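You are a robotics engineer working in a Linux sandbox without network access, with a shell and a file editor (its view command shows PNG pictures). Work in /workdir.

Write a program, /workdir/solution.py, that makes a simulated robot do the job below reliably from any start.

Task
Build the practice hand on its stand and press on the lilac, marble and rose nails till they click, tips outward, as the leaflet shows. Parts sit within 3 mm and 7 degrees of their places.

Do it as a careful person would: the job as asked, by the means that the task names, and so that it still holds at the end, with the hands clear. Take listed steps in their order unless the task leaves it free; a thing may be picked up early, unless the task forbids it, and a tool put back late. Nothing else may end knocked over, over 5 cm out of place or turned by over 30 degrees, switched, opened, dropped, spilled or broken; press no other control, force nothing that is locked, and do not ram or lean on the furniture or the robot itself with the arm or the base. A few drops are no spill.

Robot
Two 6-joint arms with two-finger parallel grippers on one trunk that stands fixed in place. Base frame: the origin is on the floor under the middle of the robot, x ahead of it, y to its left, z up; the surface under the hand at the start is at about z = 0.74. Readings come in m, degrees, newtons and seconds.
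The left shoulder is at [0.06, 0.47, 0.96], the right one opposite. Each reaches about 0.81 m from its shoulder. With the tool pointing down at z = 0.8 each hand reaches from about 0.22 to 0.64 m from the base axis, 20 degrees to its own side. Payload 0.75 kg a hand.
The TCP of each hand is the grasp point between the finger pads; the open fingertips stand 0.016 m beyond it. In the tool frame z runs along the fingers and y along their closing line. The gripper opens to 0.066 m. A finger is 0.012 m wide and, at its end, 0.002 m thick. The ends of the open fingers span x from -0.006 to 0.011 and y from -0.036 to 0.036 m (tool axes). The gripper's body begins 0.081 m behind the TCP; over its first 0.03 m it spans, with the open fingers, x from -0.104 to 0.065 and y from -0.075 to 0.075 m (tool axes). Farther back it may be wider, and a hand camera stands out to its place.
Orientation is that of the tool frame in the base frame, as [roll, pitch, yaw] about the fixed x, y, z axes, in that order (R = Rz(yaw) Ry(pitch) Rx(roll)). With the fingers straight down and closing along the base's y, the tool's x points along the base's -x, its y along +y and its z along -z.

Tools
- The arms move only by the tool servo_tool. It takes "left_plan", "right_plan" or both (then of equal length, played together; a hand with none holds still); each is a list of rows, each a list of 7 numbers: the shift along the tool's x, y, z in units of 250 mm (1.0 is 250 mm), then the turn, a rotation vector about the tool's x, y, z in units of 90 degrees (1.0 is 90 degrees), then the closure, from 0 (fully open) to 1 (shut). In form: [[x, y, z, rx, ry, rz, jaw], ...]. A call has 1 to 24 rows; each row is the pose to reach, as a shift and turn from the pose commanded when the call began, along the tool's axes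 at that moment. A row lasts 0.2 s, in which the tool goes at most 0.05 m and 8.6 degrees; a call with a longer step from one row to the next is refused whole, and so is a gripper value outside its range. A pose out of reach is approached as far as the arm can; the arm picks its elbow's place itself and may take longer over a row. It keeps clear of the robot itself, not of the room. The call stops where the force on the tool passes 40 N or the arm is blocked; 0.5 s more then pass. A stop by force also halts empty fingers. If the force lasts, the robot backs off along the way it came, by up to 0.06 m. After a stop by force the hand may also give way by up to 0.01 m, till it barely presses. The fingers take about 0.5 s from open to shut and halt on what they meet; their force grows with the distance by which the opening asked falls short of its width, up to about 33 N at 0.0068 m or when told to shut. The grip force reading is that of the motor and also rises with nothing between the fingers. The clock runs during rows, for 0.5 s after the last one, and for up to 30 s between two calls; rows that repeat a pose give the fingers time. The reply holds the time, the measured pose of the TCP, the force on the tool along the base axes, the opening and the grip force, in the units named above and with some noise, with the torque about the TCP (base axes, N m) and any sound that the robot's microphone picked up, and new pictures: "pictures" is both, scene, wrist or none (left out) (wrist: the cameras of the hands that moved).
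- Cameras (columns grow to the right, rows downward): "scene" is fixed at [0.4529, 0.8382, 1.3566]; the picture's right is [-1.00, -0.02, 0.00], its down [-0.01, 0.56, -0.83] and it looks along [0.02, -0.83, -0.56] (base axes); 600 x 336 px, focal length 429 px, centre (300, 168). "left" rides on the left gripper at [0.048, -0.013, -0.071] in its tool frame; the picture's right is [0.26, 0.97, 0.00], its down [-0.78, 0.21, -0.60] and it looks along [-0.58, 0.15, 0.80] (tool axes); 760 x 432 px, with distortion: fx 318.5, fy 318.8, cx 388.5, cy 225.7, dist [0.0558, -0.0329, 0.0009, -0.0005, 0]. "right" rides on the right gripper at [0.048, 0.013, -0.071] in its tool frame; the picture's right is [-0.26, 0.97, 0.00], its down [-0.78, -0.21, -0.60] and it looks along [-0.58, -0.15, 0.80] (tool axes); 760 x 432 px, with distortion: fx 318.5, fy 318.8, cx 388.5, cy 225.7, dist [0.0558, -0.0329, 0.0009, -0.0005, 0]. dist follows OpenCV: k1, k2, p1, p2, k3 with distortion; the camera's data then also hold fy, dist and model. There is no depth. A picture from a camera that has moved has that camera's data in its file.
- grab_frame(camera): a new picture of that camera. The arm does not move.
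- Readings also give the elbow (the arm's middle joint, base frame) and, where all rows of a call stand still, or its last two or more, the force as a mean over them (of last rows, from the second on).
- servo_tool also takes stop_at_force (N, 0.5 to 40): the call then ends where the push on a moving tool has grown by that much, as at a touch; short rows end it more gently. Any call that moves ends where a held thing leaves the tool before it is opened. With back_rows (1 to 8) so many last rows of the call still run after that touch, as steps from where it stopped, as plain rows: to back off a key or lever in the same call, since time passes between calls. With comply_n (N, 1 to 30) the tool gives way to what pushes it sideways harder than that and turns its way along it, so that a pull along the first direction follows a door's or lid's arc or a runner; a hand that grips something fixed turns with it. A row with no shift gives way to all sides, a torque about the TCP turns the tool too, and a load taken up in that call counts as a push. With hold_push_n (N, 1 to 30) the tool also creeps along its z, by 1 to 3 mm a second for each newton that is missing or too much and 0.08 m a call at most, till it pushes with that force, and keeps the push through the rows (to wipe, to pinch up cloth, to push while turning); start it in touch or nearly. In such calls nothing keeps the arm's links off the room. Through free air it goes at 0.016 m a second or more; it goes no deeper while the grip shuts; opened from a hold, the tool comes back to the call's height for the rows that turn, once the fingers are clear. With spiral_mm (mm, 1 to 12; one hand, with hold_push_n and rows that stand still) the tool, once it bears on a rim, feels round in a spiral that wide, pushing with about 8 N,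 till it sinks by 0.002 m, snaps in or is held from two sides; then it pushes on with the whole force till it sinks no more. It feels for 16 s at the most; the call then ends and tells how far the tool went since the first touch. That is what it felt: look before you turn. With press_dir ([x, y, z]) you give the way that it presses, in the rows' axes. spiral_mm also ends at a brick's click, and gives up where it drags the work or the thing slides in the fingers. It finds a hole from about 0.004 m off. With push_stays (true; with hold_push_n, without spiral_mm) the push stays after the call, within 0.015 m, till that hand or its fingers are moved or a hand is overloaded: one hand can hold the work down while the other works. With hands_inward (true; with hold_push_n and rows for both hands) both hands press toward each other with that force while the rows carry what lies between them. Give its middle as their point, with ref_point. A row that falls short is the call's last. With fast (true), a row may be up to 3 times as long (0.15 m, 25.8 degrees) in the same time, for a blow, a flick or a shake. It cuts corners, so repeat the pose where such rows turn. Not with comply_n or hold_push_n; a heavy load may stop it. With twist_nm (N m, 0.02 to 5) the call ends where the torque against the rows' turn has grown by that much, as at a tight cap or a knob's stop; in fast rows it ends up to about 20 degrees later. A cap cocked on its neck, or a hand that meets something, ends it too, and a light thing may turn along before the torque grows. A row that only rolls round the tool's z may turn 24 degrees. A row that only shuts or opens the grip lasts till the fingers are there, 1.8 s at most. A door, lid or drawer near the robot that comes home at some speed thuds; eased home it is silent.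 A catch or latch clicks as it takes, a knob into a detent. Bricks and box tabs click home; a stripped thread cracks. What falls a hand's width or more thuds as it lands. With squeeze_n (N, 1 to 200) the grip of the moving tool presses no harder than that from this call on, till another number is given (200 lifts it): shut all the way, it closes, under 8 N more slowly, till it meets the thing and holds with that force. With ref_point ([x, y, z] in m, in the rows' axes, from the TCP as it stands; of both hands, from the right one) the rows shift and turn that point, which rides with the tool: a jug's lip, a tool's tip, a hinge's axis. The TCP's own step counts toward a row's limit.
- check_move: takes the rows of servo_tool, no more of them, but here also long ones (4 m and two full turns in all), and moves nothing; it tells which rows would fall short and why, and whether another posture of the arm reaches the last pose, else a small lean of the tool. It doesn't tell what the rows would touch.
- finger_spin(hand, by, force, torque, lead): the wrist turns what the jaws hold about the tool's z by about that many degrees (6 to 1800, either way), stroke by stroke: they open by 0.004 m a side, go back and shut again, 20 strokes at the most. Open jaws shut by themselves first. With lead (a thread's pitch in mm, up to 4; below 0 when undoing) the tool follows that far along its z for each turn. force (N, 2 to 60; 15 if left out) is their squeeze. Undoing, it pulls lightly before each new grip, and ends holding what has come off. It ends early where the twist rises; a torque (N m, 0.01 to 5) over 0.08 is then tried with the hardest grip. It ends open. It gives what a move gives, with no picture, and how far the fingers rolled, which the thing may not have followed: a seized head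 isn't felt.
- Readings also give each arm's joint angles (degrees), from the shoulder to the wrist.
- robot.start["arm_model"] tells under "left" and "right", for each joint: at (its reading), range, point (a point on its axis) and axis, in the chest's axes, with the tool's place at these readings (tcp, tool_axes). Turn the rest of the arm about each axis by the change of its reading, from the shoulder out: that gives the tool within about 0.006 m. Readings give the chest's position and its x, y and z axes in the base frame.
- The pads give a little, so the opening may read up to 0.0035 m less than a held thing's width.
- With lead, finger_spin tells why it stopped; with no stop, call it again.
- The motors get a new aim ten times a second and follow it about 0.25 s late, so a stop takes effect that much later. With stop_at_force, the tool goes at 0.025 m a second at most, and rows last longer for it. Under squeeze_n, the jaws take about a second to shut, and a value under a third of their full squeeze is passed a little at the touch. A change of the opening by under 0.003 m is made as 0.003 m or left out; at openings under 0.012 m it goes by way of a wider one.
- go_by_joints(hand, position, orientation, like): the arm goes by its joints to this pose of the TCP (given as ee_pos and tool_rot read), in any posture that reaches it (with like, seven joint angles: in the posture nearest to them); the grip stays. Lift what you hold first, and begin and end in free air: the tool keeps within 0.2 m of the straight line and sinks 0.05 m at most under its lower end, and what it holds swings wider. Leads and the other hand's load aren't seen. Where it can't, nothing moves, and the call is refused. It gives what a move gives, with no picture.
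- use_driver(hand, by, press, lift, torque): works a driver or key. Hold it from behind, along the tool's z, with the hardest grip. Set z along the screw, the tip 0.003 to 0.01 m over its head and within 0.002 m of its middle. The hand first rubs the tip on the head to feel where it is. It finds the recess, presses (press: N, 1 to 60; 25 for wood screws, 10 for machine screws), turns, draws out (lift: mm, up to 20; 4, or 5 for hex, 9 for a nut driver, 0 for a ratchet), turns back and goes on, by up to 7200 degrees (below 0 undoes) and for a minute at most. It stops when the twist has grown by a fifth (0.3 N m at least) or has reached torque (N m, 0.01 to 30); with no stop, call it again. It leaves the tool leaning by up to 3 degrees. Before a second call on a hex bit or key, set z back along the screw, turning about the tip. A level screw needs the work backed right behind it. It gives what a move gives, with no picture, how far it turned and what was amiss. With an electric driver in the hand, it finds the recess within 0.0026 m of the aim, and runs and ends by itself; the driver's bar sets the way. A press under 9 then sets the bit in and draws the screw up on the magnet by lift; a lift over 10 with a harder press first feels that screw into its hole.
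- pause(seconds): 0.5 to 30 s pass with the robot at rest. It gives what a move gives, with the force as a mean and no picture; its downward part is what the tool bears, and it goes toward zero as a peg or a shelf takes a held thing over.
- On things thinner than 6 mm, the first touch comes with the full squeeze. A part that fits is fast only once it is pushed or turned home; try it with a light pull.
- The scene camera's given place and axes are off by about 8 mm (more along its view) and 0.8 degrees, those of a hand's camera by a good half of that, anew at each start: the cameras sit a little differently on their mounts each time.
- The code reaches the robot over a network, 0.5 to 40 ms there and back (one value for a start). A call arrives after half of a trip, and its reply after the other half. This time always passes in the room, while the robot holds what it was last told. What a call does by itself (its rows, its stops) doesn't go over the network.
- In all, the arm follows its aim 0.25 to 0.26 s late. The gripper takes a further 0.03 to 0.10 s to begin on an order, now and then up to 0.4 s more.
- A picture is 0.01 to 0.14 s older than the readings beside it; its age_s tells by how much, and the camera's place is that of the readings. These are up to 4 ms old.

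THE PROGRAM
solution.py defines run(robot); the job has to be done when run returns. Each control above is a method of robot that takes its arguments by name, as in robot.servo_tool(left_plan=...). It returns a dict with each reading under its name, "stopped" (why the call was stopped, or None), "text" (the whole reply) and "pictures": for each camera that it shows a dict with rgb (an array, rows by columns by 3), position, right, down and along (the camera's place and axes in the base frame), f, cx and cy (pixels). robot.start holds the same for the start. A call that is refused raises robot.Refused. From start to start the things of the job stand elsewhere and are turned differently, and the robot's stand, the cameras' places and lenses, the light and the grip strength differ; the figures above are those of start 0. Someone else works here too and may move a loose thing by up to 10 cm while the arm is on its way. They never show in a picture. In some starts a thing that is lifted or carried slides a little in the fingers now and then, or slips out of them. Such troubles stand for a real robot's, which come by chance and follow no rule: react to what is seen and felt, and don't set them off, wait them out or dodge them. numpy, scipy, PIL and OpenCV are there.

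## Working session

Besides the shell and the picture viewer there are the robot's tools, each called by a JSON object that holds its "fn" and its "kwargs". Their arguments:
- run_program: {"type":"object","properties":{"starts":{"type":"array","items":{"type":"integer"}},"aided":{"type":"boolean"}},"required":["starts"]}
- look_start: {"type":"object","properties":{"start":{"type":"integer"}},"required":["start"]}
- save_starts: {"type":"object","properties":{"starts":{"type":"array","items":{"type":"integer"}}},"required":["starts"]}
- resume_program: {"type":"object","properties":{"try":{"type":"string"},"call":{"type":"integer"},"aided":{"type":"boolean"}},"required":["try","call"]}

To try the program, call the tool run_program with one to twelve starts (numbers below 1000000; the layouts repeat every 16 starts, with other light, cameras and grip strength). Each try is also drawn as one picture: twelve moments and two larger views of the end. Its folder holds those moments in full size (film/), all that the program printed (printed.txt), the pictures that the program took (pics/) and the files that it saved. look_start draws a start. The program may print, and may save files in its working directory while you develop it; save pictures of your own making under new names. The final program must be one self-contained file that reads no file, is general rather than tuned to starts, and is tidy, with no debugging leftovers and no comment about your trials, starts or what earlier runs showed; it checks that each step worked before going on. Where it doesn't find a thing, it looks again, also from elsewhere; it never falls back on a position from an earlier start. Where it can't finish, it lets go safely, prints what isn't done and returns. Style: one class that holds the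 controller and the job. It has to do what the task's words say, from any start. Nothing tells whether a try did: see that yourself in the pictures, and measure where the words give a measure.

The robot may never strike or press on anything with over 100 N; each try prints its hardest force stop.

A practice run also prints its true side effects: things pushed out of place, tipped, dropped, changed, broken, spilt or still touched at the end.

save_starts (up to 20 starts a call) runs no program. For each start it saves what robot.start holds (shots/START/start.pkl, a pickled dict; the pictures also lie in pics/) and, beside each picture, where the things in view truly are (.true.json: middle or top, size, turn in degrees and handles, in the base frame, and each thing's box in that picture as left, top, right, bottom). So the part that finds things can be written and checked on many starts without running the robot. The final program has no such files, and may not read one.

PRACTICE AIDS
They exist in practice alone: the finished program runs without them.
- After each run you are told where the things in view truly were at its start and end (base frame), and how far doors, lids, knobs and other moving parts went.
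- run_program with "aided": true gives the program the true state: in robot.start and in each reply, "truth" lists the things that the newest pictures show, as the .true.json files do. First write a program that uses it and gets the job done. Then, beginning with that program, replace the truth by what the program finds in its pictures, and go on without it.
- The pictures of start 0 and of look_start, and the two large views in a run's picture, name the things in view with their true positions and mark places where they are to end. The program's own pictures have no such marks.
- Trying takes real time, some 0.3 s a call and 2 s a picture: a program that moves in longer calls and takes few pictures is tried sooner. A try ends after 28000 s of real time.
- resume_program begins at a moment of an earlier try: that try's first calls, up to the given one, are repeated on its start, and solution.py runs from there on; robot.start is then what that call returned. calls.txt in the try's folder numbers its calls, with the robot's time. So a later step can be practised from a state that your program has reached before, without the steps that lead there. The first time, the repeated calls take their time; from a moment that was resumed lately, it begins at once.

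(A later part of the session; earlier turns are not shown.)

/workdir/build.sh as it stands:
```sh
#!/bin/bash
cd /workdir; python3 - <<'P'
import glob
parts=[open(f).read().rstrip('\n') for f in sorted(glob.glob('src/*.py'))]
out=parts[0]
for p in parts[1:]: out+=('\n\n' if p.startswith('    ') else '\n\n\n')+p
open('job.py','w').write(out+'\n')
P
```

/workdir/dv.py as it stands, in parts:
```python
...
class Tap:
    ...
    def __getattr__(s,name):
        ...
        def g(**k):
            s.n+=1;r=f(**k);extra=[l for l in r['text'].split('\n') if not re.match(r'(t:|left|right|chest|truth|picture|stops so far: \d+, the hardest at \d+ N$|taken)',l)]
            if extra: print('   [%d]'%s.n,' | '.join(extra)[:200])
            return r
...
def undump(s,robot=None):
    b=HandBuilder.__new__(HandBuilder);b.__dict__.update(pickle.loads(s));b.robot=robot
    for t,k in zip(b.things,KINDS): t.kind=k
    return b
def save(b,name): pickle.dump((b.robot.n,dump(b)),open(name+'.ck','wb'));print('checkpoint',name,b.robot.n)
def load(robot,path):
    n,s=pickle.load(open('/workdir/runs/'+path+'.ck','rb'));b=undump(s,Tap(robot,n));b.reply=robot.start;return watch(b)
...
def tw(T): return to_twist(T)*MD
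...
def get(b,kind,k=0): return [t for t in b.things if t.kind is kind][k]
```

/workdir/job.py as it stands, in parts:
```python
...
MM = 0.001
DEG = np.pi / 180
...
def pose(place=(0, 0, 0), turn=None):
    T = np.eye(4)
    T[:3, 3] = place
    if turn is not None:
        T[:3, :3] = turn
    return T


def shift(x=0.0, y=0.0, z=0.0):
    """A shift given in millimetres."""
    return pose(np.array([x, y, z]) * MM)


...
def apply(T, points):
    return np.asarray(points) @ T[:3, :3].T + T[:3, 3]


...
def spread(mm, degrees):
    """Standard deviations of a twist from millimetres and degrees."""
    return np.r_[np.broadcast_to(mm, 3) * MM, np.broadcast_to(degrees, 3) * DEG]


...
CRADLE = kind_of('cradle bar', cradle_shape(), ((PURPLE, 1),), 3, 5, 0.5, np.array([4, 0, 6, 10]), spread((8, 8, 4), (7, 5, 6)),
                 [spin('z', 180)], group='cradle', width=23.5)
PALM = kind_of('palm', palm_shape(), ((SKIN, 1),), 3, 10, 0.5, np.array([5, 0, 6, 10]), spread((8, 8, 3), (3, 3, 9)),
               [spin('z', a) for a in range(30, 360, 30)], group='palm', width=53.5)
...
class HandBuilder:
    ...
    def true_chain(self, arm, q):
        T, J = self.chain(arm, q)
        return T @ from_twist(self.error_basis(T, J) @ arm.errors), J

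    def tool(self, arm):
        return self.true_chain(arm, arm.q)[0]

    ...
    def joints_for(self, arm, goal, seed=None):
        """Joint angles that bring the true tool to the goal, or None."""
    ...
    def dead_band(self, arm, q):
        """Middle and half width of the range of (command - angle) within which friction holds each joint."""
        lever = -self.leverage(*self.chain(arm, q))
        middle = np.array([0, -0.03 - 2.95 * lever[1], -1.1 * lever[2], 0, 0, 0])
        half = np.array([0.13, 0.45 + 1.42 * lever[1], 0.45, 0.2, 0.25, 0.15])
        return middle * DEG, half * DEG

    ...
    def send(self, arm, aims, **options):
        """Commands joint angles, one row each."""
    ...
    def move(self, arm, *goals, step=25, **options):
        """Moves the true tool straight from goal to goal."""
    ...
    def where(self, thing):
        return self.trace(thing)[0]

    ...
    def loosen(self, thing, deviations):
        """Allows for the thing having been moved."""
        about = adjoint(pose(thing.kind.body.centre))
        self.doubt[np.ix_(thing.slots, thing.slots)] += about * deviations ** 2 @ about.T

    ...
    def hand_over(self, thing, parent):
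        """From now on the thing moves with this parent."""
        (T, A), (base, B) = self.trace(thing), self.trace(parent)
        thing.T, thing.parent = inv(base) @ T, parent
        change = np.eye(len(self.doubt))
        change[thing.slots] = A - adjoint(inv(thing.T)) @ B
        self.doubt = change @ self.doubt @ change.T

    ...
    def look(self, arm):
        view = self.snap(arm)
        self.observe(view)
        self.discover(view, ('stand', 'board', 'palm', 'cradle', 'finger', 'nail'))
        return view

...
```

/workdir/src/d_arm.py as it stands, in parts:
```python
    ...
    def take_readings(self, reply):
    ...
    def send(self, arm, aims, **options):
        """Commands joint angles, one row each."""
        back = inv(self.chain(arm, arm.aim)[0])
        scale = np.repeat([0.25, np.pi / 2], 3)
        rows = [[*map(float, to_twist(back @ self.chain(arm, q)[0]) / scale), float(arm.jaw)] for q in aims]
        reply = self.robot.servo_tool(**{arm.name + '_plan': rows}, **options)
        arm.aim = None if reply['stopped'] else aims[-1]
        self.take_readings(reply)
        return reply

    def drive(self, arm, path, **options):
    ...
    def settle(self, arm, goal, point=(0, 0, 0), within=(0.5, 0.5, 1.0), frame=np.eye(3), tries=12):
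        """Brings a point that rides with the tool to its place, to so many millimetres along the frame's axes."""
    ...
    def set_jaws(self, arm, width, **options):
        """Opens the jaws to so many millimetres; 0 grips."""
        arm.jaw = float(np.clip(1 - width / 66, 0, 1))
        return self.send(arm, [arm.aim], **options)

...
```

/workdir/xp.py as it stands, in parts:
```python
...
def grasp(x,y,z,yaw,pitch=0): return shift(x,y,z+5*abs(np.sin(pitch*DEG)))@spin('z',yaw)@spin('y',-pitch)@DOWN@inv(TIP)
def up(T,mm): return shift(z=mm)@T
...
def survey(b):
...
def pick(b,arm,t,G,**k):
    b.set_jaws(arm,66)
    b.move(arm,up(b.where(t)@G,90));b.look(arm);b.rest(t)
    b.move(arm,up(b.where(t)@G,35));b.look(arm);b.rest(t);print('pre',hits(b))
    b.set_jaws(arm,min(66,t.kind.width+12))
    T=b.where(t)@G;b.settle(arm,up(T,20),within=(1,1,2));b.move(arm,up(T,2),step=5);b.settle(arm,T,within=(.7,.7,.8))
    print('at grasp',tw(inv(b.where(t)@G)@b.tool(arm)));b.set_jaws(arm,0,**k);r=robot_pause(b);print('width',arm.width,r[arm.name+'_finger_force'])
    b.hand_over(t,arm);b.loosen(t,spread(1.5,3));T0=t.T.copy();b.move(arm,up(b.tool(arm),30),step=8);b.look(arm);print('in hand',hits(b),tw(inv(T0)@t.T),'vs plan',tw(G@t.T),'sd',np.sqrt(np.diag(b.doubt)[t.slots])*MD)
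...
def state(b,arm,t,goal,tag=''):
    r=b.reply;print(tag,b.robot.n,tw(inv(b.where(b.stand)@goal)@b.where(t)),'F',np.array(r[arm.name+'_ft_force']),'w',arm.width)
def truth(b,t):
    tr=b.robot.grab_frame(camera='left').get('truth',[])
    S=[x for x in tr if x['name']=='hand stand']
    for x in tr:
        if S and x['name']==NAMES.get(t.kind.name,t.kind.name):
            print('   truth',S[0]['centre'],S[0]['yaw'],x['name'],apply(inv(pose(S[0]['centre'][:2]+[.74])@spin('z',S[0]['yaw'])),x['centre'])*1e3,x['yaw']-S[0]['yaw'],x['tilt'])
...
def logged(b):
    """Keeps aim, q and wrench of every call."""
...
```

{"fn": "resume_program", "kwargs": {"try": "012_start15", "call": 34}}

```text
start 15: the program ran to its end; ended at 183 s after 77 calls; force stops 0; side effects: none; picture: runs/017_start15/film.png
truly, at the start (base frame, m): hand stand middle [0.479, 0.081, 0.759], turned -93.0 degrees; purple cradle bar middle [0.37, 0.303, 0.756], turned -90.0 degrees; practice palm middle [0.482, 0.302, 0.758], turned -90.0 degrees; long practice finger middle [0.482, -0.09, 0.754], turned -90.0 degrees; practice thumb middle [0.496, -0.13, 0.755], turned -90.0 degrees; medium practice finger middle [0.487, -0.17, 0.754], turned -90.0 degrees; short practice finger middle [0.588, -0.223, 0.748], turned -57.0 degrees; medium practice finger middle [0.487, -0.25, 0.754], turned -90.0 degrees; marble nail middle [0.372, -0.09, 0.76], turned -90.0 degrees; lilac nail middle [0.372, -0.13, 0.76], turned -90.0 degrees; rose nail middle [0.372, -0.17, 0.76], turned -90.0 degrees; marble nail middle [0.372, -0.21, 0.76], turned -90.0 degrees; lilac nail middle [0.372, -0.25, 0.76], turned -90.0 degrees; finger board middle [0.445, -0.17, 0.749], turned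 -90.0 degrees; palm board middle [0.448, 0.303, 0.743], turned -90.0 degrees; leaflet middle [0.752, 0.121, 0.873], turned -82.0 degrees
truly, at the end (base frame, m): hand stand middle [0.479, 0.081, 0.759], turned -93.0 degrees; purple cradle bar middle [0.37, 0.303, 0.756], turned -90.0 degrees; practice palm middle [0.482, 0.302, 0.758], turned -90.0 degrees; long practice finger middle [0.482, -0.09, 0.754], turned -90.0 degrees; practice thumb middle [0.496, -0.13, 0.755], turned -90.0 degrees; medium practice finger middle [0.487, -0.17, 0.754], turned -90.0 degrees; short practice finger middle [0.588, -0.223, 0.748], turned -57.0 degrees; medium practice finger middle [0.487, -0.25, 0.754], turned -90.0 degrees; marble nail middle [0.372, -0.09, 0.76], turned -90.0 degrees; lilac nail middle [0.372, -0.13, 0.76], turned -90.0 degrees; rose nail middle [0.372, -0.17, 0.76], turned -90.0 degrees; marble nail middle [0.372, -0.21, 0.76], turned -90.0 degrees; lilac nail middle [0.372, -0.25, 0.76], turned -90.0 degrees; palm board middle [0.448, 0.303, 0.743], turned -90.0 degrees; finger board middle [0.445, -0.17, 0.749], turned -90.0 degrees; leaflet middle [0.752, 0.121, 0.873], turned -82.0 degrees
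. ] [1.6 1.7 0.1]
83 [ 3.   1.7 -5.6 -0.1  0.5 -0.5] [ 2.1 -3.3 -0.3 -1.1 -0.4 -0.7] [-5.8  6.5  9.5] [-1.4 -1.4  0.2]
84 [ 1.3  1.7 -3.4 -0.2  0.4 -0.3] [ 2.1 -3.3 -0.2 -1.1 -0.4 -0.7] [-0.1 -0.3  4.9] [-2.  -1.4  0.2]
88 [330.2 120.1 741.7] [-3.6, 5.1, 11.8]
89 [-0.8 -0.5 -5.2 -0.5 -0.1 -0.6] [ 0.2 -0.1 -0.1 -0.1 -0.   0. ] [-4.4  7.  21.1] [ 2.8  4.6 -0.3]
90 [ 1.5  2.1 -8.   0.2  0.4  0.6] [ 0.4 -0.2 -0.1 -0.3  0.   0.2] [-8.2  7.8 22.5] [ 3.8  2.8 -1.2]
91 [ 2.1 -0.5 -2.1  0.6  0.   0.3] [ 0.5 -0.5  0.1  0.1 -0.2  0.4] [-9.8 11.1  8.2] [-2.1 -0.1 -0.5]
92 [ 2.5 -0.1 -3.   0.2 -0.2  0.3] [ 0.8 -0.9  0.3  0.1 -0.2  0.4] [-8.1  8.6  8.8] [-0.7  0.5 -0.3]
93 [ 0.4 -2.4 -6.3 -0.5 -0.  -0.1] [ 2.5 -2.4  0.2 -0.7 -0.4  0.2] [-2.7  6.5 19.7] [ 3.5  3.7 -1.2]
94 [-0.5  0.5 -8.1  0.5  0.2  0.4] [ 2.3 -2.3  0.3 -0.4 -0.6  0.2] [-6.3  9.3 17. ] [-2.4  0.8 -1. ]
95 [ 2.4  0.5 -8.7  0.3  0.1  0.4] [ 2.4 -2.4  0.3 -0.6 -0.4  0.2] [-9.4 11.4 17.8] [ 0.3  2.5 -0.9]
96 [ 0.2  1.9 -2.  -0.2 -0.4 -0.1] [ 2.1 -2.   0.2 -0.7 -0.7  0.2] [ 1.  -2.5 11.8] [ 1.7  3.7 -0.2]
97 [ 1.5 -0.4 -4.9 -0.4  0.3 -0.3] [ 2.2 -2.1  0.2 -1.  -0.4  0.2] [-7.   8.3 14. ] [ 2.5  1.5 -0.1]
98 [-1.9  2.2 -5.  -0.   0.5 -0.5] [ 2.2 -1.9  0.2 -1.1 -0.3  0.2] [ 1.1 -1.2 18. ] [ 3.5  2.  -0.1]
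99 [ 1.2 -1.  -7.8  0.2 -0.2 -0.2] [ 2.4 -2.3  0.2 -0.8 -0.4  0.2] [-12.2  14.2  18.6] [-1.1  0.2  0.4]
100 [ 2.7 -1.8 -5.4 -0.6 -0.4  0.5] [ 2.5 -2.5  0.2 -0.8 -0.6  0.2] [-6.9  8.9 20.3] [ 2.6  4.9 -1.1]
101 [ 1.7  0.3 -7.4  0.1 -0.6  0.3] [ 2.6 -2.5  0.3 -0.5 -1.   0.2] [-7.3  8.6 23. ] [ 0.   3.3 -1.3]
102 [ 1.3  0.9 -4.7 -0.5 -0.3  0.1] [ 2.3 -2.   0.2 -1.2 -0.6  0.2] [-0.9 -0.1 18. ] [ 4.1  2.9 -1.2]
103 [-0.6  3.  -2.5 -0.4  0.1  0.2] [ 2.1 -1.7  0.1 -1.2 -0.6  0.4] [ 1.8 -4.  12.8] [ 2.2  2.9 -0.3]
104 [-2.2 -1.1 -4.   0.5 -0.2 -0.3] [ 1.9 -1.9  0.2 -0.4 -0.9  0. ] [-7.   9.4  9.6] [-2.  -0.8  0.3]
105 [ 1.9  0.5 -5.7 -0.3 -0.5 -0.6] [ 2.5 -2.2  0.1 -0.7 -0.9 -0.2] [-3.7  3.3 19.8] [ 2.9  4.3 -0.2]
106 [ 0.5 -1.9 -2.2 -0.5 -0.1 -0.1] [ 2.4 -2.   0.1 -0.9 -0.6 -0.1] [-4.8  5.3 10.9] [-0.5 -1.  -0.8]
107 [-1.6  1.5 -4.5  0.3 -0.5 -0.2] [ 2.3 -1.9  0.2 -0.7 -1.1  0. ] [ 0.  -0.2 15.4] [ 2.1  3.7 -0.3]
108 [ 0.1 -0.4 -8.7 -0.4  0.5 -0.4] [ 2.5 -1.9  0.1 -1.2 -0.5  0. ] [-9.2 11.1 17.1] [ 0.1 -0.5 -0.1]
109 [ 2.1  1.9 -6.3 -0.   0.4  0.2] [ 2.3 -1.8  0.1 -1.1 -0.4  0. ] [-10.2   7.7  12.5] [-0.5 -1.3 -0.6]
110 [ 2.   1.5 -4.2  0.5  0.4 -0.4] [ 2.3 -1.9  0.2 -0.4 -0.3  0. ] [-8.2  7.6  9.1] [-2.6 -0.5  0.2]
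```

```bash
cd /workdir; cat > an22.py <<'EOF'
from dv import *
from dev import plot
np.set_printoptions(precision=2)
L=pickle.load(open('runs/017_start15/log.pk','rb'));b=undump(pickle.load(open('runs/012_start15/survey.ck','rb'))[1]);a=b.left
L=[l for l in L if l['F'][2]>4]
E=np.array([(l['aim']-l['q']-b.dead_band(a,l['q'])[0])/DEG for l in L]);W=np.array([np.r_[l['F'],l['M']] for l in L]);J=np.array([l['J'] for l in L])
tau=-np.einsum('nij,ni->nj',J,W);grp=np.array([0 if l['n']<62 else 1 if l['n']<86 else 2 for l in L])
for j in range(6):
    X=np.c_[E[:,j],np.eye(3)[grp]];c=np.linalg.lstsq(X,tau[:,j],rcond=None)[0];X2=np.c_[tau[:,j],np.eye(3)[grp]];c2=np.linalg.lstsq(X2,E[:,j],rcond=None)[0]
    print(j,'K Nm/deg',c,'res',np.std(tau[:,j]-X@c).round(2),'inv',(1/c2[0]).round(2),c2[1:],np.std(E[:,j]-X2@c2).round(2),'range',tau[:,j].min().round(1),tau[:,j].max().round(1))
# full regression
X=np.c_[E,np.eye(3)[grp]];C=np.linalg.lstsq(X,tau,rcond=None)[0];print(C.T,np.std(tau-X@C,0))
print(np.c_[E,tau][::4])
EOF
python an22.py
```

```text
0 K Nm/deg [ 2.17 -0.39  0.16 -0.16] res 0.33 inv 3.51 [ 0.08 -0.07  0.03] 0.12 range -1.5 1.5
1 K Nm/deg [-0.5   4.52  4.6   5.36] res 1.95 inv -52.28 [0.57 0.57 0.87] 0.38 range 0.8 8.7
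2 K Nm/deg [ 5.39 -3.83  0.22  0.28] res 1.11 inv 6.53 [ 0.65 -0.04 -0.06] 0.19 range -5.7 5.5
3 K Nm/deg [ 0.03 -0.2  -0.02 -0.09] res 0.12 inv 2.86 [0.02 0.27 0.01] 0.43 range -0.4 0.3
4 K Nm/deg [ 0.35 -2.93 -0.52 -1.91] res 1.26 inv 19.15 [-0.03  0.32  0.18] 0.49 range -5.7 2.1
5 K Nm/deg [ 0.02 -0.01 -0.01  0.06] res 0.05 inv 0.43 [-0.1  -0.11 -0.3 ] 0.51 range -0.1 0.2
[[ 2.28  0.12  0.23  0.23 -0.08 -0.   -0.52  0.08 -0.22]
 [ 1.08  3.43  4.71 -0.09 -0.23 -0.43  0.93  2.86  2.76]
 [ 0.51 -0.11  5.51  0.17  0.76 -0.14 -3.64  0.01  0.32]
 [ 0.34 -0.01 -0.04  0.24 -0.04  0.15 -0.14 -0.01 -0.04]
 [ 0.08 -0.92  2.02  0.01  0.72 -0.03 -3.12 -0.15 -1.03]
 [-0.09 -0.02 -0.01  0.13 -0.02  0.13  0.02 -0.02  0.09]] [0.3  1.14 1.03 0.09 0.49 0.04]
[[-0.13  0.83  0.27 -0.1  -1.38 -0.18 -0.78  1.97 -3.29 -0.23 -3.25  0.06]
 [ 0.15  0.57  0.98 -0.13 -1.55  0.18 -0.39  8.72  0.51 -0.16 -3.12 -0.02]
 [ 0.08  0.78 -0.08 -0.35  0.05  0.27 -0.11  3.05 -4.08 -0.06 -3.89  0.04]
 [-0.09  0.23  1.08  0.07 -0.39  0.27 -0.43  8.33  3.02 -0.08 -1.18  0.07]
 [-0.45  1.06  0.02 -0.11  0.21 -0.21 -0.95  3.78 -3.45 -0.26 -3.75  0.05]
 [-0.37  0.31 -0.02  0.4   0.56 -0.73 -0.83  1.52 -3.82 -0.28 -3.17 -0.07]
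 [-0.19  0.91 -0.89 -0.69  0.58  0.85 -1.39  2.46 -3.15 -0.11 -1.75 -0.03]
 [-0.07 -0.04  0.71 -0.34 -0.2   0.45  0.2   5.18  2.96 -0.04  0.78 -0.04]
 [-0.02  0.17  0.61  0.46 -0.14 -0.33  0.13  6.45  2.76 -0.08  0.54 -0.08]
 [ 0.37  0.87 -0.09 -0.46  0.25  0.69  0.96  6.24  0.83  0.03 -0.34 -0.04]
 [ 0.19  0.43  0.64  0.73 -0.09 -0.46  0.57  5.86  1.8   0.03  0.12 -0.03]
 [-0.25  0.01  0.32  0.05  0.8   0.17 -0.11  2.96  1.82 -0.03  0.77 -0.  ]
 [-0.12  0.66 -0.73 -0.16  0.56 -0.13 -0.41  0.75 -4.14 -0.16 -2.83  0.05]
 [-0.18  1.32 -0.3  -0.16 -0.07  0.12 -0.22  4.66 -2.41 -0.1  -3.19  0.09]
 [ 0.22  1.28 -0.47 -0.59  0.18  0.22 -0.29  4.46 -3.6  -0.18 -3.71 -0.04]
 [-0.13  0.15  0.42  0.08  0.54 -0.35 -0.5   6.14  4.12 -0.24  0.48  0.03]
 [ 0.2   0.47  0.3  -0.24  0.38  0.17 -0.08  6.41  2.96 -0.12 -0.38  0.03]]
```

```bash
cd /workdir; cat >> an22.py <<'EOF'
print('H1')
for name,sel in (('all',[0,1,2,3,4,5]),('big',[0,1,2])):
  X=[];Y=[]
  for l,e,g in zip(L,E,grp):
    P=-np.linalg.pinv(l['J'][:3,sel].T);X.append(np.c_[P*e[sel]]);Y.append(l['F'])
  X=np.vstack(X);Y=np.concatenate(Y);c=np.linalg.lstsq(X,Y,rcond=None)[0];print(name,c,np.std((Y-X@c).reshape(-1,3),0))
for g in range(3):
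    X=np.c_[E,np.ones(len(E))][grp==g];C=np.linalg.lstsq(X,W[grp==g],rcond=None)[0];print(g,'\n',C.T,np.std(W[grp==g]-X@C,0));print(J[grp==g][0], L[np.flatnonzero(grp==g)[0]]['q']/DEG)
EOF
python an22.py | sed -n '/H1/,$p'
```

```text
H1
all [   3.15    8.02   -0.19    0.9     1.29 3896.7 ] [3.96 5.14 6.93]
big [ 2.28  7.26 -0.95] [3.79 4.89 6.76]
0 
 [[ 4.1  -5.15  5.78  0.93  1.   -0.02 -7.65]
 [ 1.12  8.74 -7.72  2.5  -1.    0.75  9.03]
 [ 7.97 13.84  8.27  5.33  0.29 -0.71  6.42]
 [ 0.11 -0.15  0.12  0.26 -0.21  0.05  0.19]
 [ 0.15 -0.08  0.12 -0.06 -0.12  0.    0.13]
 [ 0.11 -0.08 -0.05 -0.06 -0.   -0.1   0.05]] [1.73 2.39 2.26 0.13 0.08 0.03]
[[-0.39 -0.12 -0.22 -0.13 -0.12  0.  ]
 [-0.27  0.17  0.32 -0.09  0.16  0.  ]
 [-0.   -0.47 -0.23  0.    0.01  0.  ]
 [ 0.    0.82  0.82 -0.45  0.81  0.03]
 [ 0.    0.57  0.57  0.64  0.58 -0.02]
 [-1.    0.    0.    0.62 -0.01  1.  ]] [54.96 41.89 86.73  0.84 53.22 14.  ]
1 
 [[ 4.63 -2.82  5.9   0.76  1.93  0.16 -3.12]
 [ 2.84  5.15 -8.02 -3.04 -2.55 -2.64  5.62]
 [ 0.43  8.48  3.18  0.89 -2.7   0.76  7.9 ]
 [-0.01  0.02  0.15  0.2  -0.33  0.16  0.19]
 [ 0.    0.09  0.14  0.03 -0.23  0.    0.1 ]
 [-0.02  0.07  0.04 -0.03  0.01 -0.02 -0.02]] [1.17 1.84 1.46 0.13 0.07 0.02]
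[[-0.46 -0.11 -0.21 -0.04 -0.1   0.  ]
 [-0.28  0.17  0.34 -0.02  0.14  0.  ]
 [-0.   -0.54 -0.3   0.   -0.1  -0.  ]
 [ 0.    0.85  0.85 -0.35  0.83 -0.25]
 [ 0.    0.52  0.52  0.58  0.56  0.43]
 [-1.    0.    0.    0.73 -0.04  0.87]] [58.55 40.24 97.01  3.22 13.01  0.32]
2 
 [[  1.45  -1.98   9.81   3.61   1.66   1.03  -2.78]
 [  4.83   2.96 -12.02  -2.18  -3.34  -1.59   2.84]
 [  0.3   11.06   9.88  -2.74  -2.11  -2.45   7.62]
 [ -0.13   0.09   0.36  -0.01  -0.08  -0.13   0.04]
 [ -0.17   0.06   0.38  -0.09  -0.16  -0.04   0.17]
 [  0.12  -0.01  -0.03  -0.14   0.03  -0.13  -0.08]] [1.57 1.89 2.78 0.16 0.1  0.03]
[[-0.34 -0.13 -0.25 -0.11 -0.13 -0.  ]
 [-0.27  0.16  0.32 -0.09  0.15  0.  ]
 [-0.   -0.44 -0.21  0.    0.01  0.  ]
 [ 0.    0.78  0.78 -0.45  0.78  0.03]
 [ 0.    0.62  0.62  0.56  0.63 -0.02]
 [-1.    0.   -0.    0.7  -0.01  1.  ]] [ 51.45  36.75  97.33   0.81  47.53 100.13]
```

```bash
cd /workdir; cat > an23.py <<'EOF'
from dv import *
np.set_printoptions(precision=2)
L=pickle.load(open('runs/017_start15/log.pk','rb'));b=undump(pickle.load(open('runs/012_start15/survey.ck','rb'))[1]);a=b.left
P=[(x,y) for x,y in zip(L,L[1:]) if x['F'][2]>3 and y['F'][2]>3 and norm(x['q']-y['q'])<.05]
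E=np.array([((y['aim']-y['q'])-(x['aim']-x['q']))/DEG for x,y in P]);W=np.array([np.r_[y['F']-x['F'],y['M']-x['M']] for x,y in P]);J=np.array([y['J'] for x,y in P]);n=np.array([y['n'] for x,y in P])
tau=-np.einsum('nij,ni->nj',J,W);C=np.linalg.lstsq(E,tau,rcond=None)[0];print(len(P));print(C.T,np.std(tau-E@C,0),np.std(tau,0))
for name,sel in (('all',[0,1,2,3,4]),('big',[0,1,2])):
  X=np.vstack([-np.linalg.pinv(j[:3,sel].T)*e[sel] for j,e in zip(J,E)]);Y=W[:,:3].ravel();c=np.linalg.lstsq(X,Y,rcond=None)[0];print(name,c,np.std((Y-X@c).reshape(-1,3),0),np.std(W,0))
for lam in (0,.01,.03,.1,.3,1):
 for wm in (1,.3,.1,3,10):
  S=np.diag([1,1,1,wm,wm,wm]);X=np.vstack([-(S@solve(S@j@j.T@S+lam**2*np.eye(6),S@j))[:3]*e for j,e in zip(J,E)]);c=np.linalg.lstsq(X,Y,rcond=None)[0];print(lam,wm,c,np.std((Y-X@c).reshape(-1,3),0))
EOF
python an23.py
```

```text
51
[[ 2.2  -0.01 -0.08  0.28 -0.18  0.01]
 [-0.28  3.18  5.5   2.37 -0.26 -0.04]
 [-0.62  0.08  6.66  1.26  1.26  0.13]
 [ 0.49  0.04 -0.03  0.32 -0.04  0.13]
 [-0.08 -0.9   2.45  0.27  1.12  0.03]
 [-0.1   0.02  0.01  0.09 -0.01  0.1 ]] [0.39 1.5  1.4  0.13 0.65 0.05] [0.66 3.23 4.26 0.2  2.02 0.07]
all [ 2.33 -0.3   8.3   2.75  5.06] [2.79 3.63 5.4 ] [6.93 9.46 6.53 0.34 0.25 0.07]
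big [1.89 1.51 2.93] [3.33 4.56 7.87] [6.93 9.46 6.53 0.34 0.25 0.07]
0 1 [ 1.88  2.82  1.9   0.42  0.74 -0.24] [2.91 3.97 5.61]
0 0.3 [ 1.88  2.82  1.9   0.42  0.74 -0.24] [2.91 3.97 5.61]
0 0.1 [ 1.88  2.82  1.9   0.42  0.74 -0.24] [2.91 3.97 5.61]
0 3 [ 1.88  2.82  1.9   0.42  0.74 -0.24] [2.91 3.97 5.61]
0 10 [ 1.88  2.82  1.9   0.42  0.74 -0.24] [2.91 3.97 5.61]
0.01 1 [ 1.88  2.83  1.91  0.43  0.75 -0.24] [2.91 3.97 5.61]
0.01 0.3 [ 1.89  2.83  1.92  0.45  0.75 -0.25] [2.91 3.98 5.6 ]
0.01 0.1 [ 1.91  2.82  1.96  0.67  0.82 -0.29] [2.93 4.01 5.58]
0.01 3 [ 1.88  2.83  1.91  0.43  0.74 -0.24] [2.91 3.97 5.61]
0.01 10 [ 1.88  2.83  1.91  0.43  0.74 -0.24] [2.91 3.97 5.61]
0.03 1 [ 1.91  2.85  2.    0.47  0.78 -0.26] [2.92 4.   5.59]
0.03 0.3 [ 1.93  2.85  2.04  0.7   0.85 -0.3 ] [2.94 4.03 5.56]
0.03 0.1 [2.05 2.73 2.42 7.26 1.59 0.11] [3.07 4.29 5.23]
0.03 3 [ 1.91  2.85  2.    0.45  0.77 -0.25] [2.92 4.   5.59]
0.03 10 [ 1.91  2.85  1.99  0.45  0.77 -0.25] [2.92 3.99 5.59]
0.1 1 [ 2.11  3.06  3.01  0.98  1.15 -0.34] [3.05 4.25 5.4 ]
0.1 0.3 [2.28 2.84 3.47 8.53 2.14 0.48] [3.19 4.44 5.01]
0.1 0.1 [2.44 0.92 6.8  2.19 6.89 0.77] [2.56 3.34 4.51]
0.1 3 [ 2.1   3.08  2.97  0.72  1.08 -0.31] [3.03 4.22 5.43]
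0.1 10 [ 2.1   3.08  2.96  0.69  1.07 -0.31] [3.03 4.22 5.44]
0.3 1 [ 3.61  4.23 11.83 16.57  4.13  0.55] [3.33 4.74 4.58]
0.3 0.3 [ 3.46  3.16 13.52  3.15 10.13  1.15] [2.79 3.77 4.27]
0.3 0.1 [ 3.18  2.84 15.51  4.12 10.57  5.06] [2.59 3.3  4.29]
0.3 3 [ 3.45  4.41 11.69  3.5   3.47 -0.6 ] [3.34 4.75 4.78]
0.3 10 [ 3.43  4.43 11.67  2.77  3.39 -0.58] [3.34 4.75 4.8 ]
1 1 [15.06 26.05 86.58 13.89 33.53  5.41] [3.21 4.48 4.11]
1 0.3 [12.05 30.78 72.65 16.16 57.41 23.82] [2.71 3.62 4.29]
1 0.1 [ 11.51  31.86  70.17  16.98  52.16 141.56] [2.78 3.69 4.34]
1 3 [ 19.22  22.16 106.77  84.42  24.78   5.29] [3.38 4.77 4.34]
1 10 [ 18.81  21.14 110.8   34.76  24.4   -3.06] [3.41 4.85 4.48]
```

```bash
cd /workdir; cat >> xp.py <<'EOF'
STIFF=np.array([3,3.3,6.6,.4,1.0,.14])/DEG
def push(b,arm,t,goal,axis,forces,lead=1.5,ref=None,point=(0,0,0),gain=.7,K=STIFF):
    """goal: part pose in ref frame; axis: push direction in the goal frame."""
    ref=ref or b.stand;G=b.where(ref)@goal;d=G[:3,:3]@axis;was=0;total=np.zeros(6);q0=arm.q.copy()
    for f in forces:
        P=b.where(t);left=(G[:3,3]-P[:3,3])@d
        q=b.joints_for(arm,pose(-d*left)@G@inv(t.T),arm.q);T,J=b.true_chain(arm,arm.q);r=apply(P,point)-T[:3,3]
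        ahead=solve(J,np.r_[d*min(lead*MM,max(left,0)),0,0,0]) if f==0 else 0
        step=(q-arm.q)*gain+ahead;extra=J.T@np.r_[d,np.cross(r,d)]*(f-was)/K;was=f
        way=np.where(np.abs(step)>.05*DEG,np.sign(step),0);half=b.dead_band(arm,arm.q)[1]*way*(1 if f==0 else .5);a0=arm.aim
        rep=b.send(arm,[a0+(step+extra)*k/3+half for k in (1,2,3,3,3)]+[a0+step+extra]);total+=step+extra
        print('f%d'%f,b.robot.n,tw(inv(G)@b.where(t)),'F',np.array(rep[arm.name+'_ft_force']),'e',(total-(arm.q-q0))/DEG)
        if rep['stopped']: return rep
        if 'click' in rep['text']: break
    b.send(arm,[arm.aim-(total-(arm.q-q0))*k/4 for k in (1,2,3,4)]);arm.aim=arm.q+b.dead_band(arm,arm.q)[0]
    print('relaxed',b.robot.n,tw(inv(G)@b.where(t)),'F',np.array(b.reply[arm.name+'_ft_force']))
    return rep
EOF
cat > solution.py <<'EOF'
import sys; sys.path.insert(0,'/workdir')
from xp import *
def run(robot):
    b=logged(load(robot,'016_start15/above'));a=b.left;t=get(b,CRADLE);goal=shift(-10,-68.45,9.1)
    push(b,a,t,goal,np.array([0,0,-1.]),[0,0,0,0,0,5,10,15,20,25,30],lead=2)
    b.look(a);state(b,a,t,goal,'seen');truth(b,t)
    save(b,'pressed')
EOF
```

```text
(no output)
```

{"fn": "resume_program", "kwargs": {"try": "016_start15", "call": 74, "aided": true}}

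```text
start 15: the program ran to its end; ended at 162 s after 14 calls; force stops 0; side effects: hand rest is still touched; picture: runs/018_start15/film.png
truly, at the start (base frame, m): hand stand middle [0.479, 0.081, 0.759], turned -93.0 degrees; purple cradle bar middle [0.37, 0.303, 0.756], turned -90.0 degrees; practice palm middle [0.482, 0.302, 0.758], turned -90.0 degrees; long practice finger middle [0.482, -0.09, 0.754], turned -90.0 degrees; practice thumb middle [0.496, -0.13, 0.755], turned -90.0 degrees; medium practice finger middle [0.487, -0.17, 0.754], turned -90.0 degrees; short practice finger middle [0.588, -0.223, 0.748], turned -57.0 degrees; medium practice finger middle [0.487, -0.25, 0.754], turned -90.0 degrees; marble nail middle [0.372, -0.09, 0.76], turned -90.0 degrees; lilac nail middle [0.372, -0.13, 0.76], turned -90.0 degrees; rose nail middle [0.372, -0.17, 0.76], turned -90.0 degrees; marble nail middle [0.372, -0.21, 0.76], turned -90.0 degrees; lilac nail middle [0.372, -0.25, 0.76], turned -90.0 degrees; finger board middle [0.445, -0.17, 0.749], turned -90.0 degrees; palm board middle [0.448, 0.303, 0.743], turned -90.0 degrees; leaflet middle [0.752, 0.121, 0.873], turned -82.0 degrees
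truly, at the end (base frame, m): hand stand middle [0.479, 0.081, 0.759], turned -93.0 degrees; purple cradle bar middle [0.414, 0.095, 0.761], turned -93.0 degrees; practice palm middle [0.482, 0.302, 0.758], turned -90.0 degrees; long practice finger middle [0.482, -0.09, 0.754], turned -90.0 degrees; practice thumb middle [0.496, -0.13, 0.755], turned -90.0 degrees; medium practice finger middle [0.487, -0.17, 0.754], turned -90.0 degrees; short practice finger middle [0.588, -0.223, 0.748], turned -57.0 degrees; medium practice finger middle [0.487, -0.25, 0.754], turned -90.0 degrees; marble nail middle [0.372, -0.09, 0.76], turned -90.0 degrees; lilac nail middle [0.372, -0.13, 0.76], turned -90.0 degrees; rose nail middle [0.372, -0.17, 0.76], turned -90.0 degrees; marble nail middle [0.372, -0.21, 0.76], turned -90.0 degrees; lilac nail middle [0.372, -0.25, 0.76], turned -90.0 degrees; palm board middle [0.448, 0.303, 0.743], turned -90.0 degrees; finger board middle [0.445, -0.17, 0.749], turned -90.0 degrees; leaflet middle [0.752, 0.121, 0.873], turned -82.0 degrees
f0 75 [ 0.4  0.4  7.2  0.1 -0.1  0.1] F [-0.7  0.1 -1.7] e [ 0.  -0.1 -0.1 -0.   0.3 -0.1]
f0 76 [-0.5 -0.1  5.4  0.1 -0.  -0.1] F [-6.1  6.7 -0.3] e [-0.   0.1 -0.4  0.1  0.5 -0. ]
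f0 77 [-0.5 -0.   4.2 -0.1 -0.1 -0.5] F [-5.7  6.8 -1.2] e [ 0.1  0.2 -0.4 -0.1  0.3  0.6]
f0 78 [-0.2  0.2  0.9 -0.1  0.3 -0.6] F [-4.   4.5 -1.9] e [ 0.1 -0.1 -0.   0.1  0.   0.9]
f0 79 [-0.4  0.1  1.  -0.1  0.2 -0.5] F [-4.6  5.8 -1. ] e [ 0.1 -0.1  0.1  0.2 -0.3  1.2]
f5 80 [-0.3  0.2  0.4  0.   0.1 -0.2] F [-1.9  4.5  4. ] e [ 0.1  0.7  0.3  0.2 -0.2  1.3]
f10 81 [-0.3  0.2  0.4 -0.   0.1 -0.2] F [-5.4  7.2  8. ] e [ 0.1  1.4  0.5  0.3 -0.3  1.4]
f15 82 [-0.4  0.5 -0.2  0.1 -0.1  0.3] F [ 5.7 -3.  15.6] e [ 0.2  2.2  0.6  0.3 -0.   1.1]
f20 83 [-0.4  0.5 -0.2  0.1 -0.1  0.4] F [ 2.8 -0.3 19. ] e [0.2 3.  0.6 0.3 0.2 0.9]
f25 84 [-0.6  0.7 -0.6  0.1 -0.1  0.4] F [ 2.9 -2.1 23.1] e [0.3 3.8 0.8 0.3 0.3 0.7]
f30 85 [-0.4  0.5 -0.6 -0.   0.   0.4] F [-4.6  8.5 25.1] e [0.3 4.5 1.1 0.4 0.2 0.4]
relaxed 86 [-0.5  0.5  0.4 -0.1  0.2  0.5] F [-3.6  3.9 -2.2]
seen 87 [-0.4  0.6  0.   0.   0.2  0.3] F [ 1.2 -0.1  2.3] w 0.0231
   truth [0.479, 0.081, 0.759] -93.0 purple cradle bar [-10.6 -65.6  21. ] 0.0 0
checkpoint pressed 88
```

```bash
cd /workdir; tail -15 runs/018_start15/calls.txt | cut -c1-200; python - <<'EOF'
s=open('dv.py').read()
s=s.replace("r'(t:|left|right|chest|truth|picture|","r'(t:|(left|right)_[a-z_ ]+:|(left|right) joints allow|chest|truth|picture|")
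open('dv.py','w').write(s)
EOF
cat > solution.py <<'EOF'
import sys; sys.path.insert(0,'/workdir')
from xp import *
def run(robot):
    b=logged(load(robot,'018_start15/pressed'));a=b.left;t=get(b,CRADLE);goal=shift(-10,-68.45,9.1)
    r=push(b,a,t,goal,np.array([0,0,-1.]),[10,20,27,32,36,40,44,48,52],lead=2);print(list(r))
    b.look(a);state(b,a,t,goal,'seen');truth(b,t)
    save(b,'pressed')
EOF
```

```text
74 140.0 s servo_tool
75 141.7 s servo_tool
76 143.5 s servo_tool
77 145.2 s servo_tool
78 146.9 s servo_tool
79 148.7 s servo_tool
80 150.4 s servo_tool
81 152.2 s servo_tool
82 153.9 s servo_tool
83 155.6 s servo_tool
84 157.4 s servo_tool
85 159.1 s servo_tool
86 160.6 s servo_tool
87 161.4 s servo_tool
88 161.7 s grab_frame
```

{"fn": "resume_program", "kwargs": {"try": "018_start15", "call": 88, "aided": true}}

```text
start 15: the program ran to its end; ended at 169 s after 6 calls; force stops 1, the hardest at 42 N; side effects: hand rest is still touched; picture: runs/019_start15/film.png
truly, at the start (base frame, m): hand stand middle [0.479, 0.081, 0.759], turned -93.0 degrees; purple cradle bar middle [0.37, 0.303, 0.756], turned -90.0 degrees; practice palm middle [0.482, 0.302, 0.758], turned -90.0 degrees; long practice finger middle [0.482, -0.09, 0.754], turned -90.0 degrees; practice thumb middle [0.496, -0.13, 0.755], turned -90.0 degrees; medium practice finger middle [0.487, -0.17, 0.754], turned -90.0 degrees; short practice finger middle [0.588, -0.223, 0.748], turned -57.0 degrees; medium practice finger middle [0.487, -0.25, 0.754], turned -90.0 degrees; marble nail middle [0.372, -0.09, 0.76], turned -90.0 degrees; lilac nail middle [0.372, -0.13, 0.76], turned -90.0 degrees; rose nail middle [0.372, -0.17, 0.76], turned -90.0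 degrees; marble nail middle [0.372, -0.21, 0.76], turned -90.0 degrees; lilac nail middle [0.372, -0.25, 0.76], turned -90.0 degrees; finger board middle [0.445, -0.17, 0.749], turned -90.0 degrees; palm board middle [0.448, 0.303, 0.743], turned -90.0 degrees; leaflet middle [0.752, 0.121, 0.873], turned -82.0 degrees
truly, at the end (base frame, m): hand stand middle [0.479, 0.081, 0.759], turned -93.0 degrees; purple cradle bar middle [0.414, 0.095, 0.76], turned -93.0 degrees; practice palm middle [0.482, 0.302, 0.758], turned -90.0 degrees; long practice finger middle [0.482, -0.09, 0.754], turned -90.0 degrees; practice thumb middle [0.496, -0.13, 0.755], turned -90.0 degrees; medium practice finger middle [0.487, -0.17, 0.754], turned -90.0 degrees; short practice finger middle [0.588, -0.223, 0.748], turned -57.0 degrees; medium practice finger middle [0.487, -0.25, 0.754], turned -90.0 degrees; marble nail middle [0.372, -0.09, 0.76], turned -90.0 degrees; lilac nail middle [0.372, -0.13, 0.76], turned -90.0 degrees; rose nail middle [0.372, -0.17, 0.76], turned -90.0 degrees; marble nail middle [0.372, -0.21, 0.76], turned -90.0 degrees; lilac nail middle [0.372, -0.25, 0.76], turned -90.0 degrees; palm board middle [0.448, 0.303, 0.743], turned -90.0 degrees; finger board middle [0.445, -0.17, 0.749], turned -90.0 degrees; leaflet middle [0.752, 0.121, 0.873], turned -82.0 degrees
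f10 89 [-0.3  0.6 -0.8  0.2 -0.   0.2] F [ 4.7 -4.8 12.6] e [ 0.   1.6  0.2  0.1  0.3 -0.1]
f20 90 [-0.3  0.7 -0.8 -0.   0.   0.1] F [-6.2  7.7 18.9] e [ 0.1  3.   0.8  0.2  0.2 -0.1]
f27 91 [-0.3  0.7 -0.8 -0.   0.   0.1] F [-0.9  2.2 26.1] e [ 0.2  4.1  1.1  0.3  0.1 -0.1]
   [92] stopped in row 5 (left hand): the force on the tool passed its limit at 42 N (the readings are from after the stop); the commanded pose is now the measured one
f32 92 [-0.1  0.5 -1.6  0.1 -0.   0. ] F [-2.1  3.7  2.6] e [ 0.2  4.8  1.2  0.3  0.3 -0.1]
['stopped', 'text', 't', 'left_ee_pos', 'left_tool_rot', 'left_ft_force', 'left_torque', 'left_gripper_width', 'left_finger_force', 'left_joint angles', 'left_elbow', 'right_ee_pos', 'right_tool_rot', 'right_ft_force', 'right_torque', 'right_gripper_width', 'right_finger_force', 'right_joint angles', 'right_elbow', "left joints allow a turn about the tool's z of", 'chest position', 'chest axes', 'stops so far', 'stopped in row 5 (left hand)', 'truth', 'pictures']
seen 93 [-0.2  0.7 -1.4  0.3  0.  -0. ] F [-2.4  1.9 -0.3] w 0.0231
   truth [0.479, 0.081, 0.759] -93.0 purple cradle bar [-10.6 -65.6  20. ] 0.0 0
checkpoint pressed 94
```

```bash
cd /workdir; cat > solution.py <<'EOF'
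import sys; sys.path.insert(0,'/workdir')
from xp import *
def run(robot):
    b=logged(load(robot,'019_start15/pressed'));a=b.left;t=get(b,CRADLE);goal=shift(-10,-68.45,9.1)
    T=b.tool(a)
    for h in (2,4,6,9,12):
        b.move(a,up(T,h),step=2);state(b,a,t,goal,'pull%d'%h);truth(b,t)
    b.move(a,T,step=2);state(b,a,t,goal,'back');truth(b,t)
    r=push(b,a,t,goal,np.array([0,0,-1.]),[10,20,27,30,33,36,39,42,45],lead=2);print(r['text'][-400:])
    truth(b,t)
EOF
```

```text
(no output)
```

{"fn": "resume_program", "kwargs": {"try": "019_start15", "call": 94, "aided": true}}

```text
start 15: the program ran to its end; ended at 191 s after 19 calls; force stops 2, the hardest at 42 N; side effects: hand rest is still touched; picture: runs/020_start15/film.png
truly, at the start (base frame, m): hand stand middle [0.479, 0.081, 0.759], turned -93.0 degrees; purple cradle bar middle [0.37, 0.303, 0.756], turned -90.0 degrees; practice palm middle [0.482, 0.302, 0.758], turned -90.0 degrees; long practice finger middle [0.482, -0.09, 0.754], turned -90.0 degrees; practice thumb middle [0.496, -0.13, 0.755], turned -90.0 degrees; medium practice finger middle [0.487, -0.17, 0.754], turned -90.0 degrees; short practice finger middle [0.588, -0.223, 0.748], turned -57.0 degrees; medium practice finger middle [0.487, -0.25, 0.754], turned -90.0 degrees; marble nail middle [0.372, -0.09, 0.76], turned -90.0 degrees; lilac nail middle [0.372, -0.13, 0.76], turned -90.0 degrees; rose nail middle [0.372, -0.17, 0.76], turned -90.0 degrees; marble nail middle [0.372, -0.21, 0.76], turned -90.0 degrees; lilac nail middle [0.372, -0.25, 0.76], turned -90.0 degrees; finger board middle [0.445, -0.17, 0.749], turned -90.0 degrees; palm board middle [0.448, 0.303, 0.743], turned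 -90.0 degrees; leaflet middle [0.752, 0.121, 0.873], turned -82.0 degrees
truly, at the end (base frame, m): hand stand middle [0.479, 0.081, 0.759], turned -93.0 degrees; purple cradle bar middle [0.414, 0.095, 0.76], turned -93.0 degrees; practice palm middle [0.482, 0.302, 0.758], turned -90.0 degrees; long practice finger middle [0.482, -0.09, 0.754], turned -90.0 degrees; practice thumb middle [0.496, -0.13, 0.755], turned -90.0 degrees; medium practice finger middle [0.487, -0.17, 0.754], turned -90.0 degrees; short practice finger middle [0.588, -0.223, 0.748], turned -57.0 degrees; medium practice finger middle [0.487, -0.25, 0.754], turned -90.0 degrees; marble nail middle [0.372, -0.09, 0.76], turned -90.0 degrees; lilac nail middle [0.372, -0.13, 0.76], turned -90.0 degrees; rose nail middle [0.372, -0.17, 0.76], turned -90.0 degrees; marble nail middle [0.372, -0.21, 0.76], turned -90.0 degrees; lilac nail middle [0.372, -0.25, 0.76], turned -90.0 degrees; palm board middle [0.448, 0.303, 0.743], turned -90.0 degrees; finger board middle [0.445, -0.17, 0.749], turned -90.0 degrees; leaflet middle [0.752, 0.121, 0.873], turned -82.0 degrees
pull2 95 [-0.8  0.4 -1.4  0.2  0.1  0. ] F [ 7.7 -8.3  3.3] w 0.0231
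   truth [0.479, 0.081, 0.759] -93.0 purple cradle bar [-10.6 -65.6  20. ] 0.0 0
pull4 97 [-1.3  0.3 -0.2 -0.   0.2  0. ] F [ 3.3 -2.6 -2.9] w 0.0231
   truth [0.479, 0.081, 0.759] -93.0 purple cradle bar [-10.6 -65.6  21. ] 0.0 0
pull6 99 [-1.5 -0.1  4.1  0.1  0.2 -0.3] F [ 3.5 -3.3 -3.5] w 0.0231
   truth [0.479, 0.081, 0.759] -93.0 purple cradle bar [-11.6 -65.7  25. ] 0.0 0
pull9 101 [0.9 0.8 7.7 0.2 0.1 0.5] F [ 0.8 -1.3 -2.1] w 0.0231
   truth [0.479, 0.081, 0.759] -93.0 purple cradle bar [ -8.6 -65.5  29. ] 1.0 0
pull12 103 [-0.5 -0.7 10.2  0.2  0.1  0. ] F [-0.3  0.7 -1.7] w 0.0231
   truth [0.479, 0.081, 0.759] -93.0 purple cradle bar [-10.5 -66.6  32. ] 0.0 0
back 105 [ 0.7  2.3  6.3  0.4 -0.3 -0.3] F [-5.   4.3  6.5] w 0.0231
   truth [0.479, 0.081, 0.759] -93.0 purple cradle bar [ -9.6 -64.6  28. ] 0.0 0
f10 107 [-1.4  0.1 -1.1  0.  -0.  -0.2] F [-5.7  5.4  4.4] e [ 0.1  1.  -0.   0.   0.9  0.2]
f20 108 [-1.5  0.1 -1.2 -0.   0.1 -0.2] F [-6.2  8.7 17.9] e [0.2 2.6 0.2 0.2 0.8 0.4]
f27 109 [-1.4  0.2 -1.3 -0.1  0.3 -0.2] F [-8.6 11.2 24.9] e [0.2 3.6 0.7 0.4 0.5 0.5]
f30 110 [-1.4  0.3 -1.3 -0.1  0.3 -0.2] F [-4.4  7.9 30.9] e [0.3 4.  0.8 0.5 0.3 0.6]
f33 111 [-1.5  0.4 -1.4 -0.1  0.3 -0.1] F [-1.8  6.3 37.2] e [0.3 4.4 1.  0.6 0.  0.7]
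   [112] stopped in row 4 (left hand): the force on the tool passed its limit at 41 N (the readings are from after the stop); the commanded pose is now the measured one
f36 112 [-1.1  0.3 -1.4 -0.   0.3 -0. ] F [-0.4  0.5  2. ] e [ 0.3  4.8  1.2  0.8 -0.1  0.6]
ht_elbow: [0.071, -0.4642, 1.2662]
left joints allow a turn about the tool's z of: [130.0, -210.0]
chest position: [0.0002, 0.0001, 0.9601]
chest axes: [[1.0, 0.0, 0.0], [0.0, 1.0, 0.0], [0.0, 0.0, 1.0]]
stops so far: 2, the hardest at 42 N
stopped in row 4 (left hand): the force on the tool passed its limit at 41 N (the readings are from after the stop); the commanded pose is now the measured one
   truth [0.479, 0.081, 0.759] -93.0 purple cradle bar [-10.6 -65.6  20. ] 0.0 0
```

```bash
cd /workdir; cut -c1-200 runs/020*/printed.txt | head -50
```

```text
pull2 95 [-0.8  0.4 -1.4  0.2  0.1  0. ] F [ 7.7 -8.3  3.3] w 0.0231
   truth [0.479, 0.081, 0.759] -93.0 purple cradle bar [-10.6 -65.6  20. ] 0.0 0
pull4 97 [-1.3  0.3 -0.2 -0.   0.2  0. ] F [ 3.3 -2.6 -2.9] w 0.0231
   truth [0.479, 0.081, 0.759] -93.0 purple cradle bar [-10.6 -65.6  21. ] 0.0 0
pull6 99 [-1.5 -0.1  4.1  0.1  0.2 -0.3] F [ 3.5 -3.3 -3.5] w 0.0231
   truth [0.479, 0.081, 0.759] -93.0 purple cradle bar [-11.6 -65.7  25. ] 0.0 0
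pull9 101 [0.9 0.8 7.7 0.2 0.1 0.5] F [ 0.8 -1.3 -2.1] w 0.0231
   truth [0.479, 0.081, 0.759] -93.0 purple cradle bar [ -8.6 -65.5  29. ] 1.0 0
pull12 103 [-0.5 -0.7 10.2  0.2  0.1  0. ] F [-0.3  0.7 -1.7] w 0.0231
   truth [0.479, 0.081, 0.759] -93.0 purple cradle bar [-10.5 -66.6  32. ] 0.0 0
back 105 [ 0.7  2.3  6.3  0.4 -0.3 -0.3] F [-5.   4.3  6.5] w 0.0231
   truth [0.479, 0.081, 0.759] -93.0 purple cradle bar [ -9.6 -64.6  28. ] 0.0 0
f10 107 [-1.4  0.1 -1.1  0.  -0.  -0.2] F [-5.7  5.4  4.4] e [ 0.1  1.  -0.   0.   0.9  0.2]
f20 108 [-1.5  0.1 -1.2 -0.   0.1 -0.2] F [-6.2  8.7 17.9] e [0.2 2.6 0.2 0.2 0.8 0.4]
f27 109 [-1.4  0.2 -1.3 -0.1  0.3 -0.2] F [-8.6 11.2 24.9] e [0.2 3.6 0.7 0.4 0.5 0.5]
f30 110 [-1.4  0.3 -1.3 -0.1  0.3 -0.2] F [-4.4  7.9 30.9] e [0.3 4.  0.8 0.5 0.3 0.6]
f33 111 [-1.5  0.4 -1.4 -0.1  0.3 -0.1] F [-1.8  6.3 37.2] e [0.3 4.4 1.  0.6 0.  0.7]
   [112] stopped in row 4 (left hand): the force on the tool passed its limit at 41 N (the readings are from after the stop); the commanded pose is now the measured one
f36 112 [-1.1  0.3 -1.4 -0.   0.3 -0. ] F [-0.4  0.5  2. ] e [ 0.3  4.8  1.2  0.8 -0.1  0.6]
ht_elbow: [0.071, -0.4642, 1.2662]
left joints allow a turn about the tool's z of: [130.0, -210.0]
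chest position: [0.0002, 0.0001, 0.9601]
chest axes: [[1.0, 0.0, 0.0], [0.0, 1.0, 0.0], [0.0, 0.0, 1.0]]
stops so far: 2, the hardest at 42 N
stopped in row 4 (left hand): the force on the tool passed its limit at 41 N (the readings are from after the stop); the commanded pose is now the measured one
   truth [0.479, 0.081, 0.759] -93.0 purple cradle bar [-10.6 -65.6  20. ] 0.0 0
```

```bash
cd /workdir; python - <<'EOF'
s=open('src/d_arm.py').read()
s=s.replace("""        arm.aim = None if reply['stopped'] else aims[-1]
        self.take_readings(reply)
""","""        self.take_readings(reply)
        arm.aim = arm.q if reply['stopped'] else aims[-1]
""")
open('src/d_arm.py','w').write(s)
EOF
./build.sh
cat >> xp.py <<'EOF'
def release(b,arm,t,parent,lift=60,extra=10):
    b.set_jaws(arm,min(66,arm.width*1e3+extra));b.hand_over(t,parent);b.loosen(t,spread(.5,1));T=b.tool(arm);b.move(arm,T@shift(z=-lift/3),T@shift(z=-lift),step=8)
def over(b,a,t,goal,axis,gaps,ref=None,point=(0,0,0),rise=40):
    ref=ref or b.stand;T=lambda h:b.where(ref)@goal@shift(*(-h*axis))@inv(t.T);pt=apply(t.T,point)
    H=b.tool(a);top=max(H[2,3],T(gaps[0])[2,3]+rise*MM);A=H.copy();A[2,3]=top;B=T(gaps[0]);B[2,3]=top
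    b.move(a,A,B);b.look(a)
    for h in gaps:
        b.move(a,T(h),step=6);b.look(a);state(b,a,t,goal,'gap%d'%h)
    b.settle(a,T(h),pt,within=(.5,.5,.5));b.look(a);b.settle(a,T(h),pt,within=(.5,.5,.5));state(b,a,t,goal,'above')
EOF
cat > solution.py <<'EOF'
import sys; sys.path.insert(0,'/workdir')
from xp import *
def run(robot):
    b=logged(load(robot,'019_start15/pressed'));a=b.left;t=get(b,CRADLE);a.aim=a.q
    release(b,a,t,b.stand,90);b.look(a);print('cradle',tw(t.T))
    t=get(b,PALM);goal=shift(-10.3,28.3,24);Z=np.array([0,0,-1.])
    pick(b,a,t,grasp(.5,52,7,90));over(b,a,t,goal,Z,(30,17));save(b,'above')
    r=push(b,a,t,goal,Z,[0]*8+[5,10,15,20,25,30],lead=3,point=(0,-.007,0));b.look(a);state(b,a,t,goal,'seen');truth(b,t)
    save(b,'pressed')
EOF
```

```text
(no output)
```

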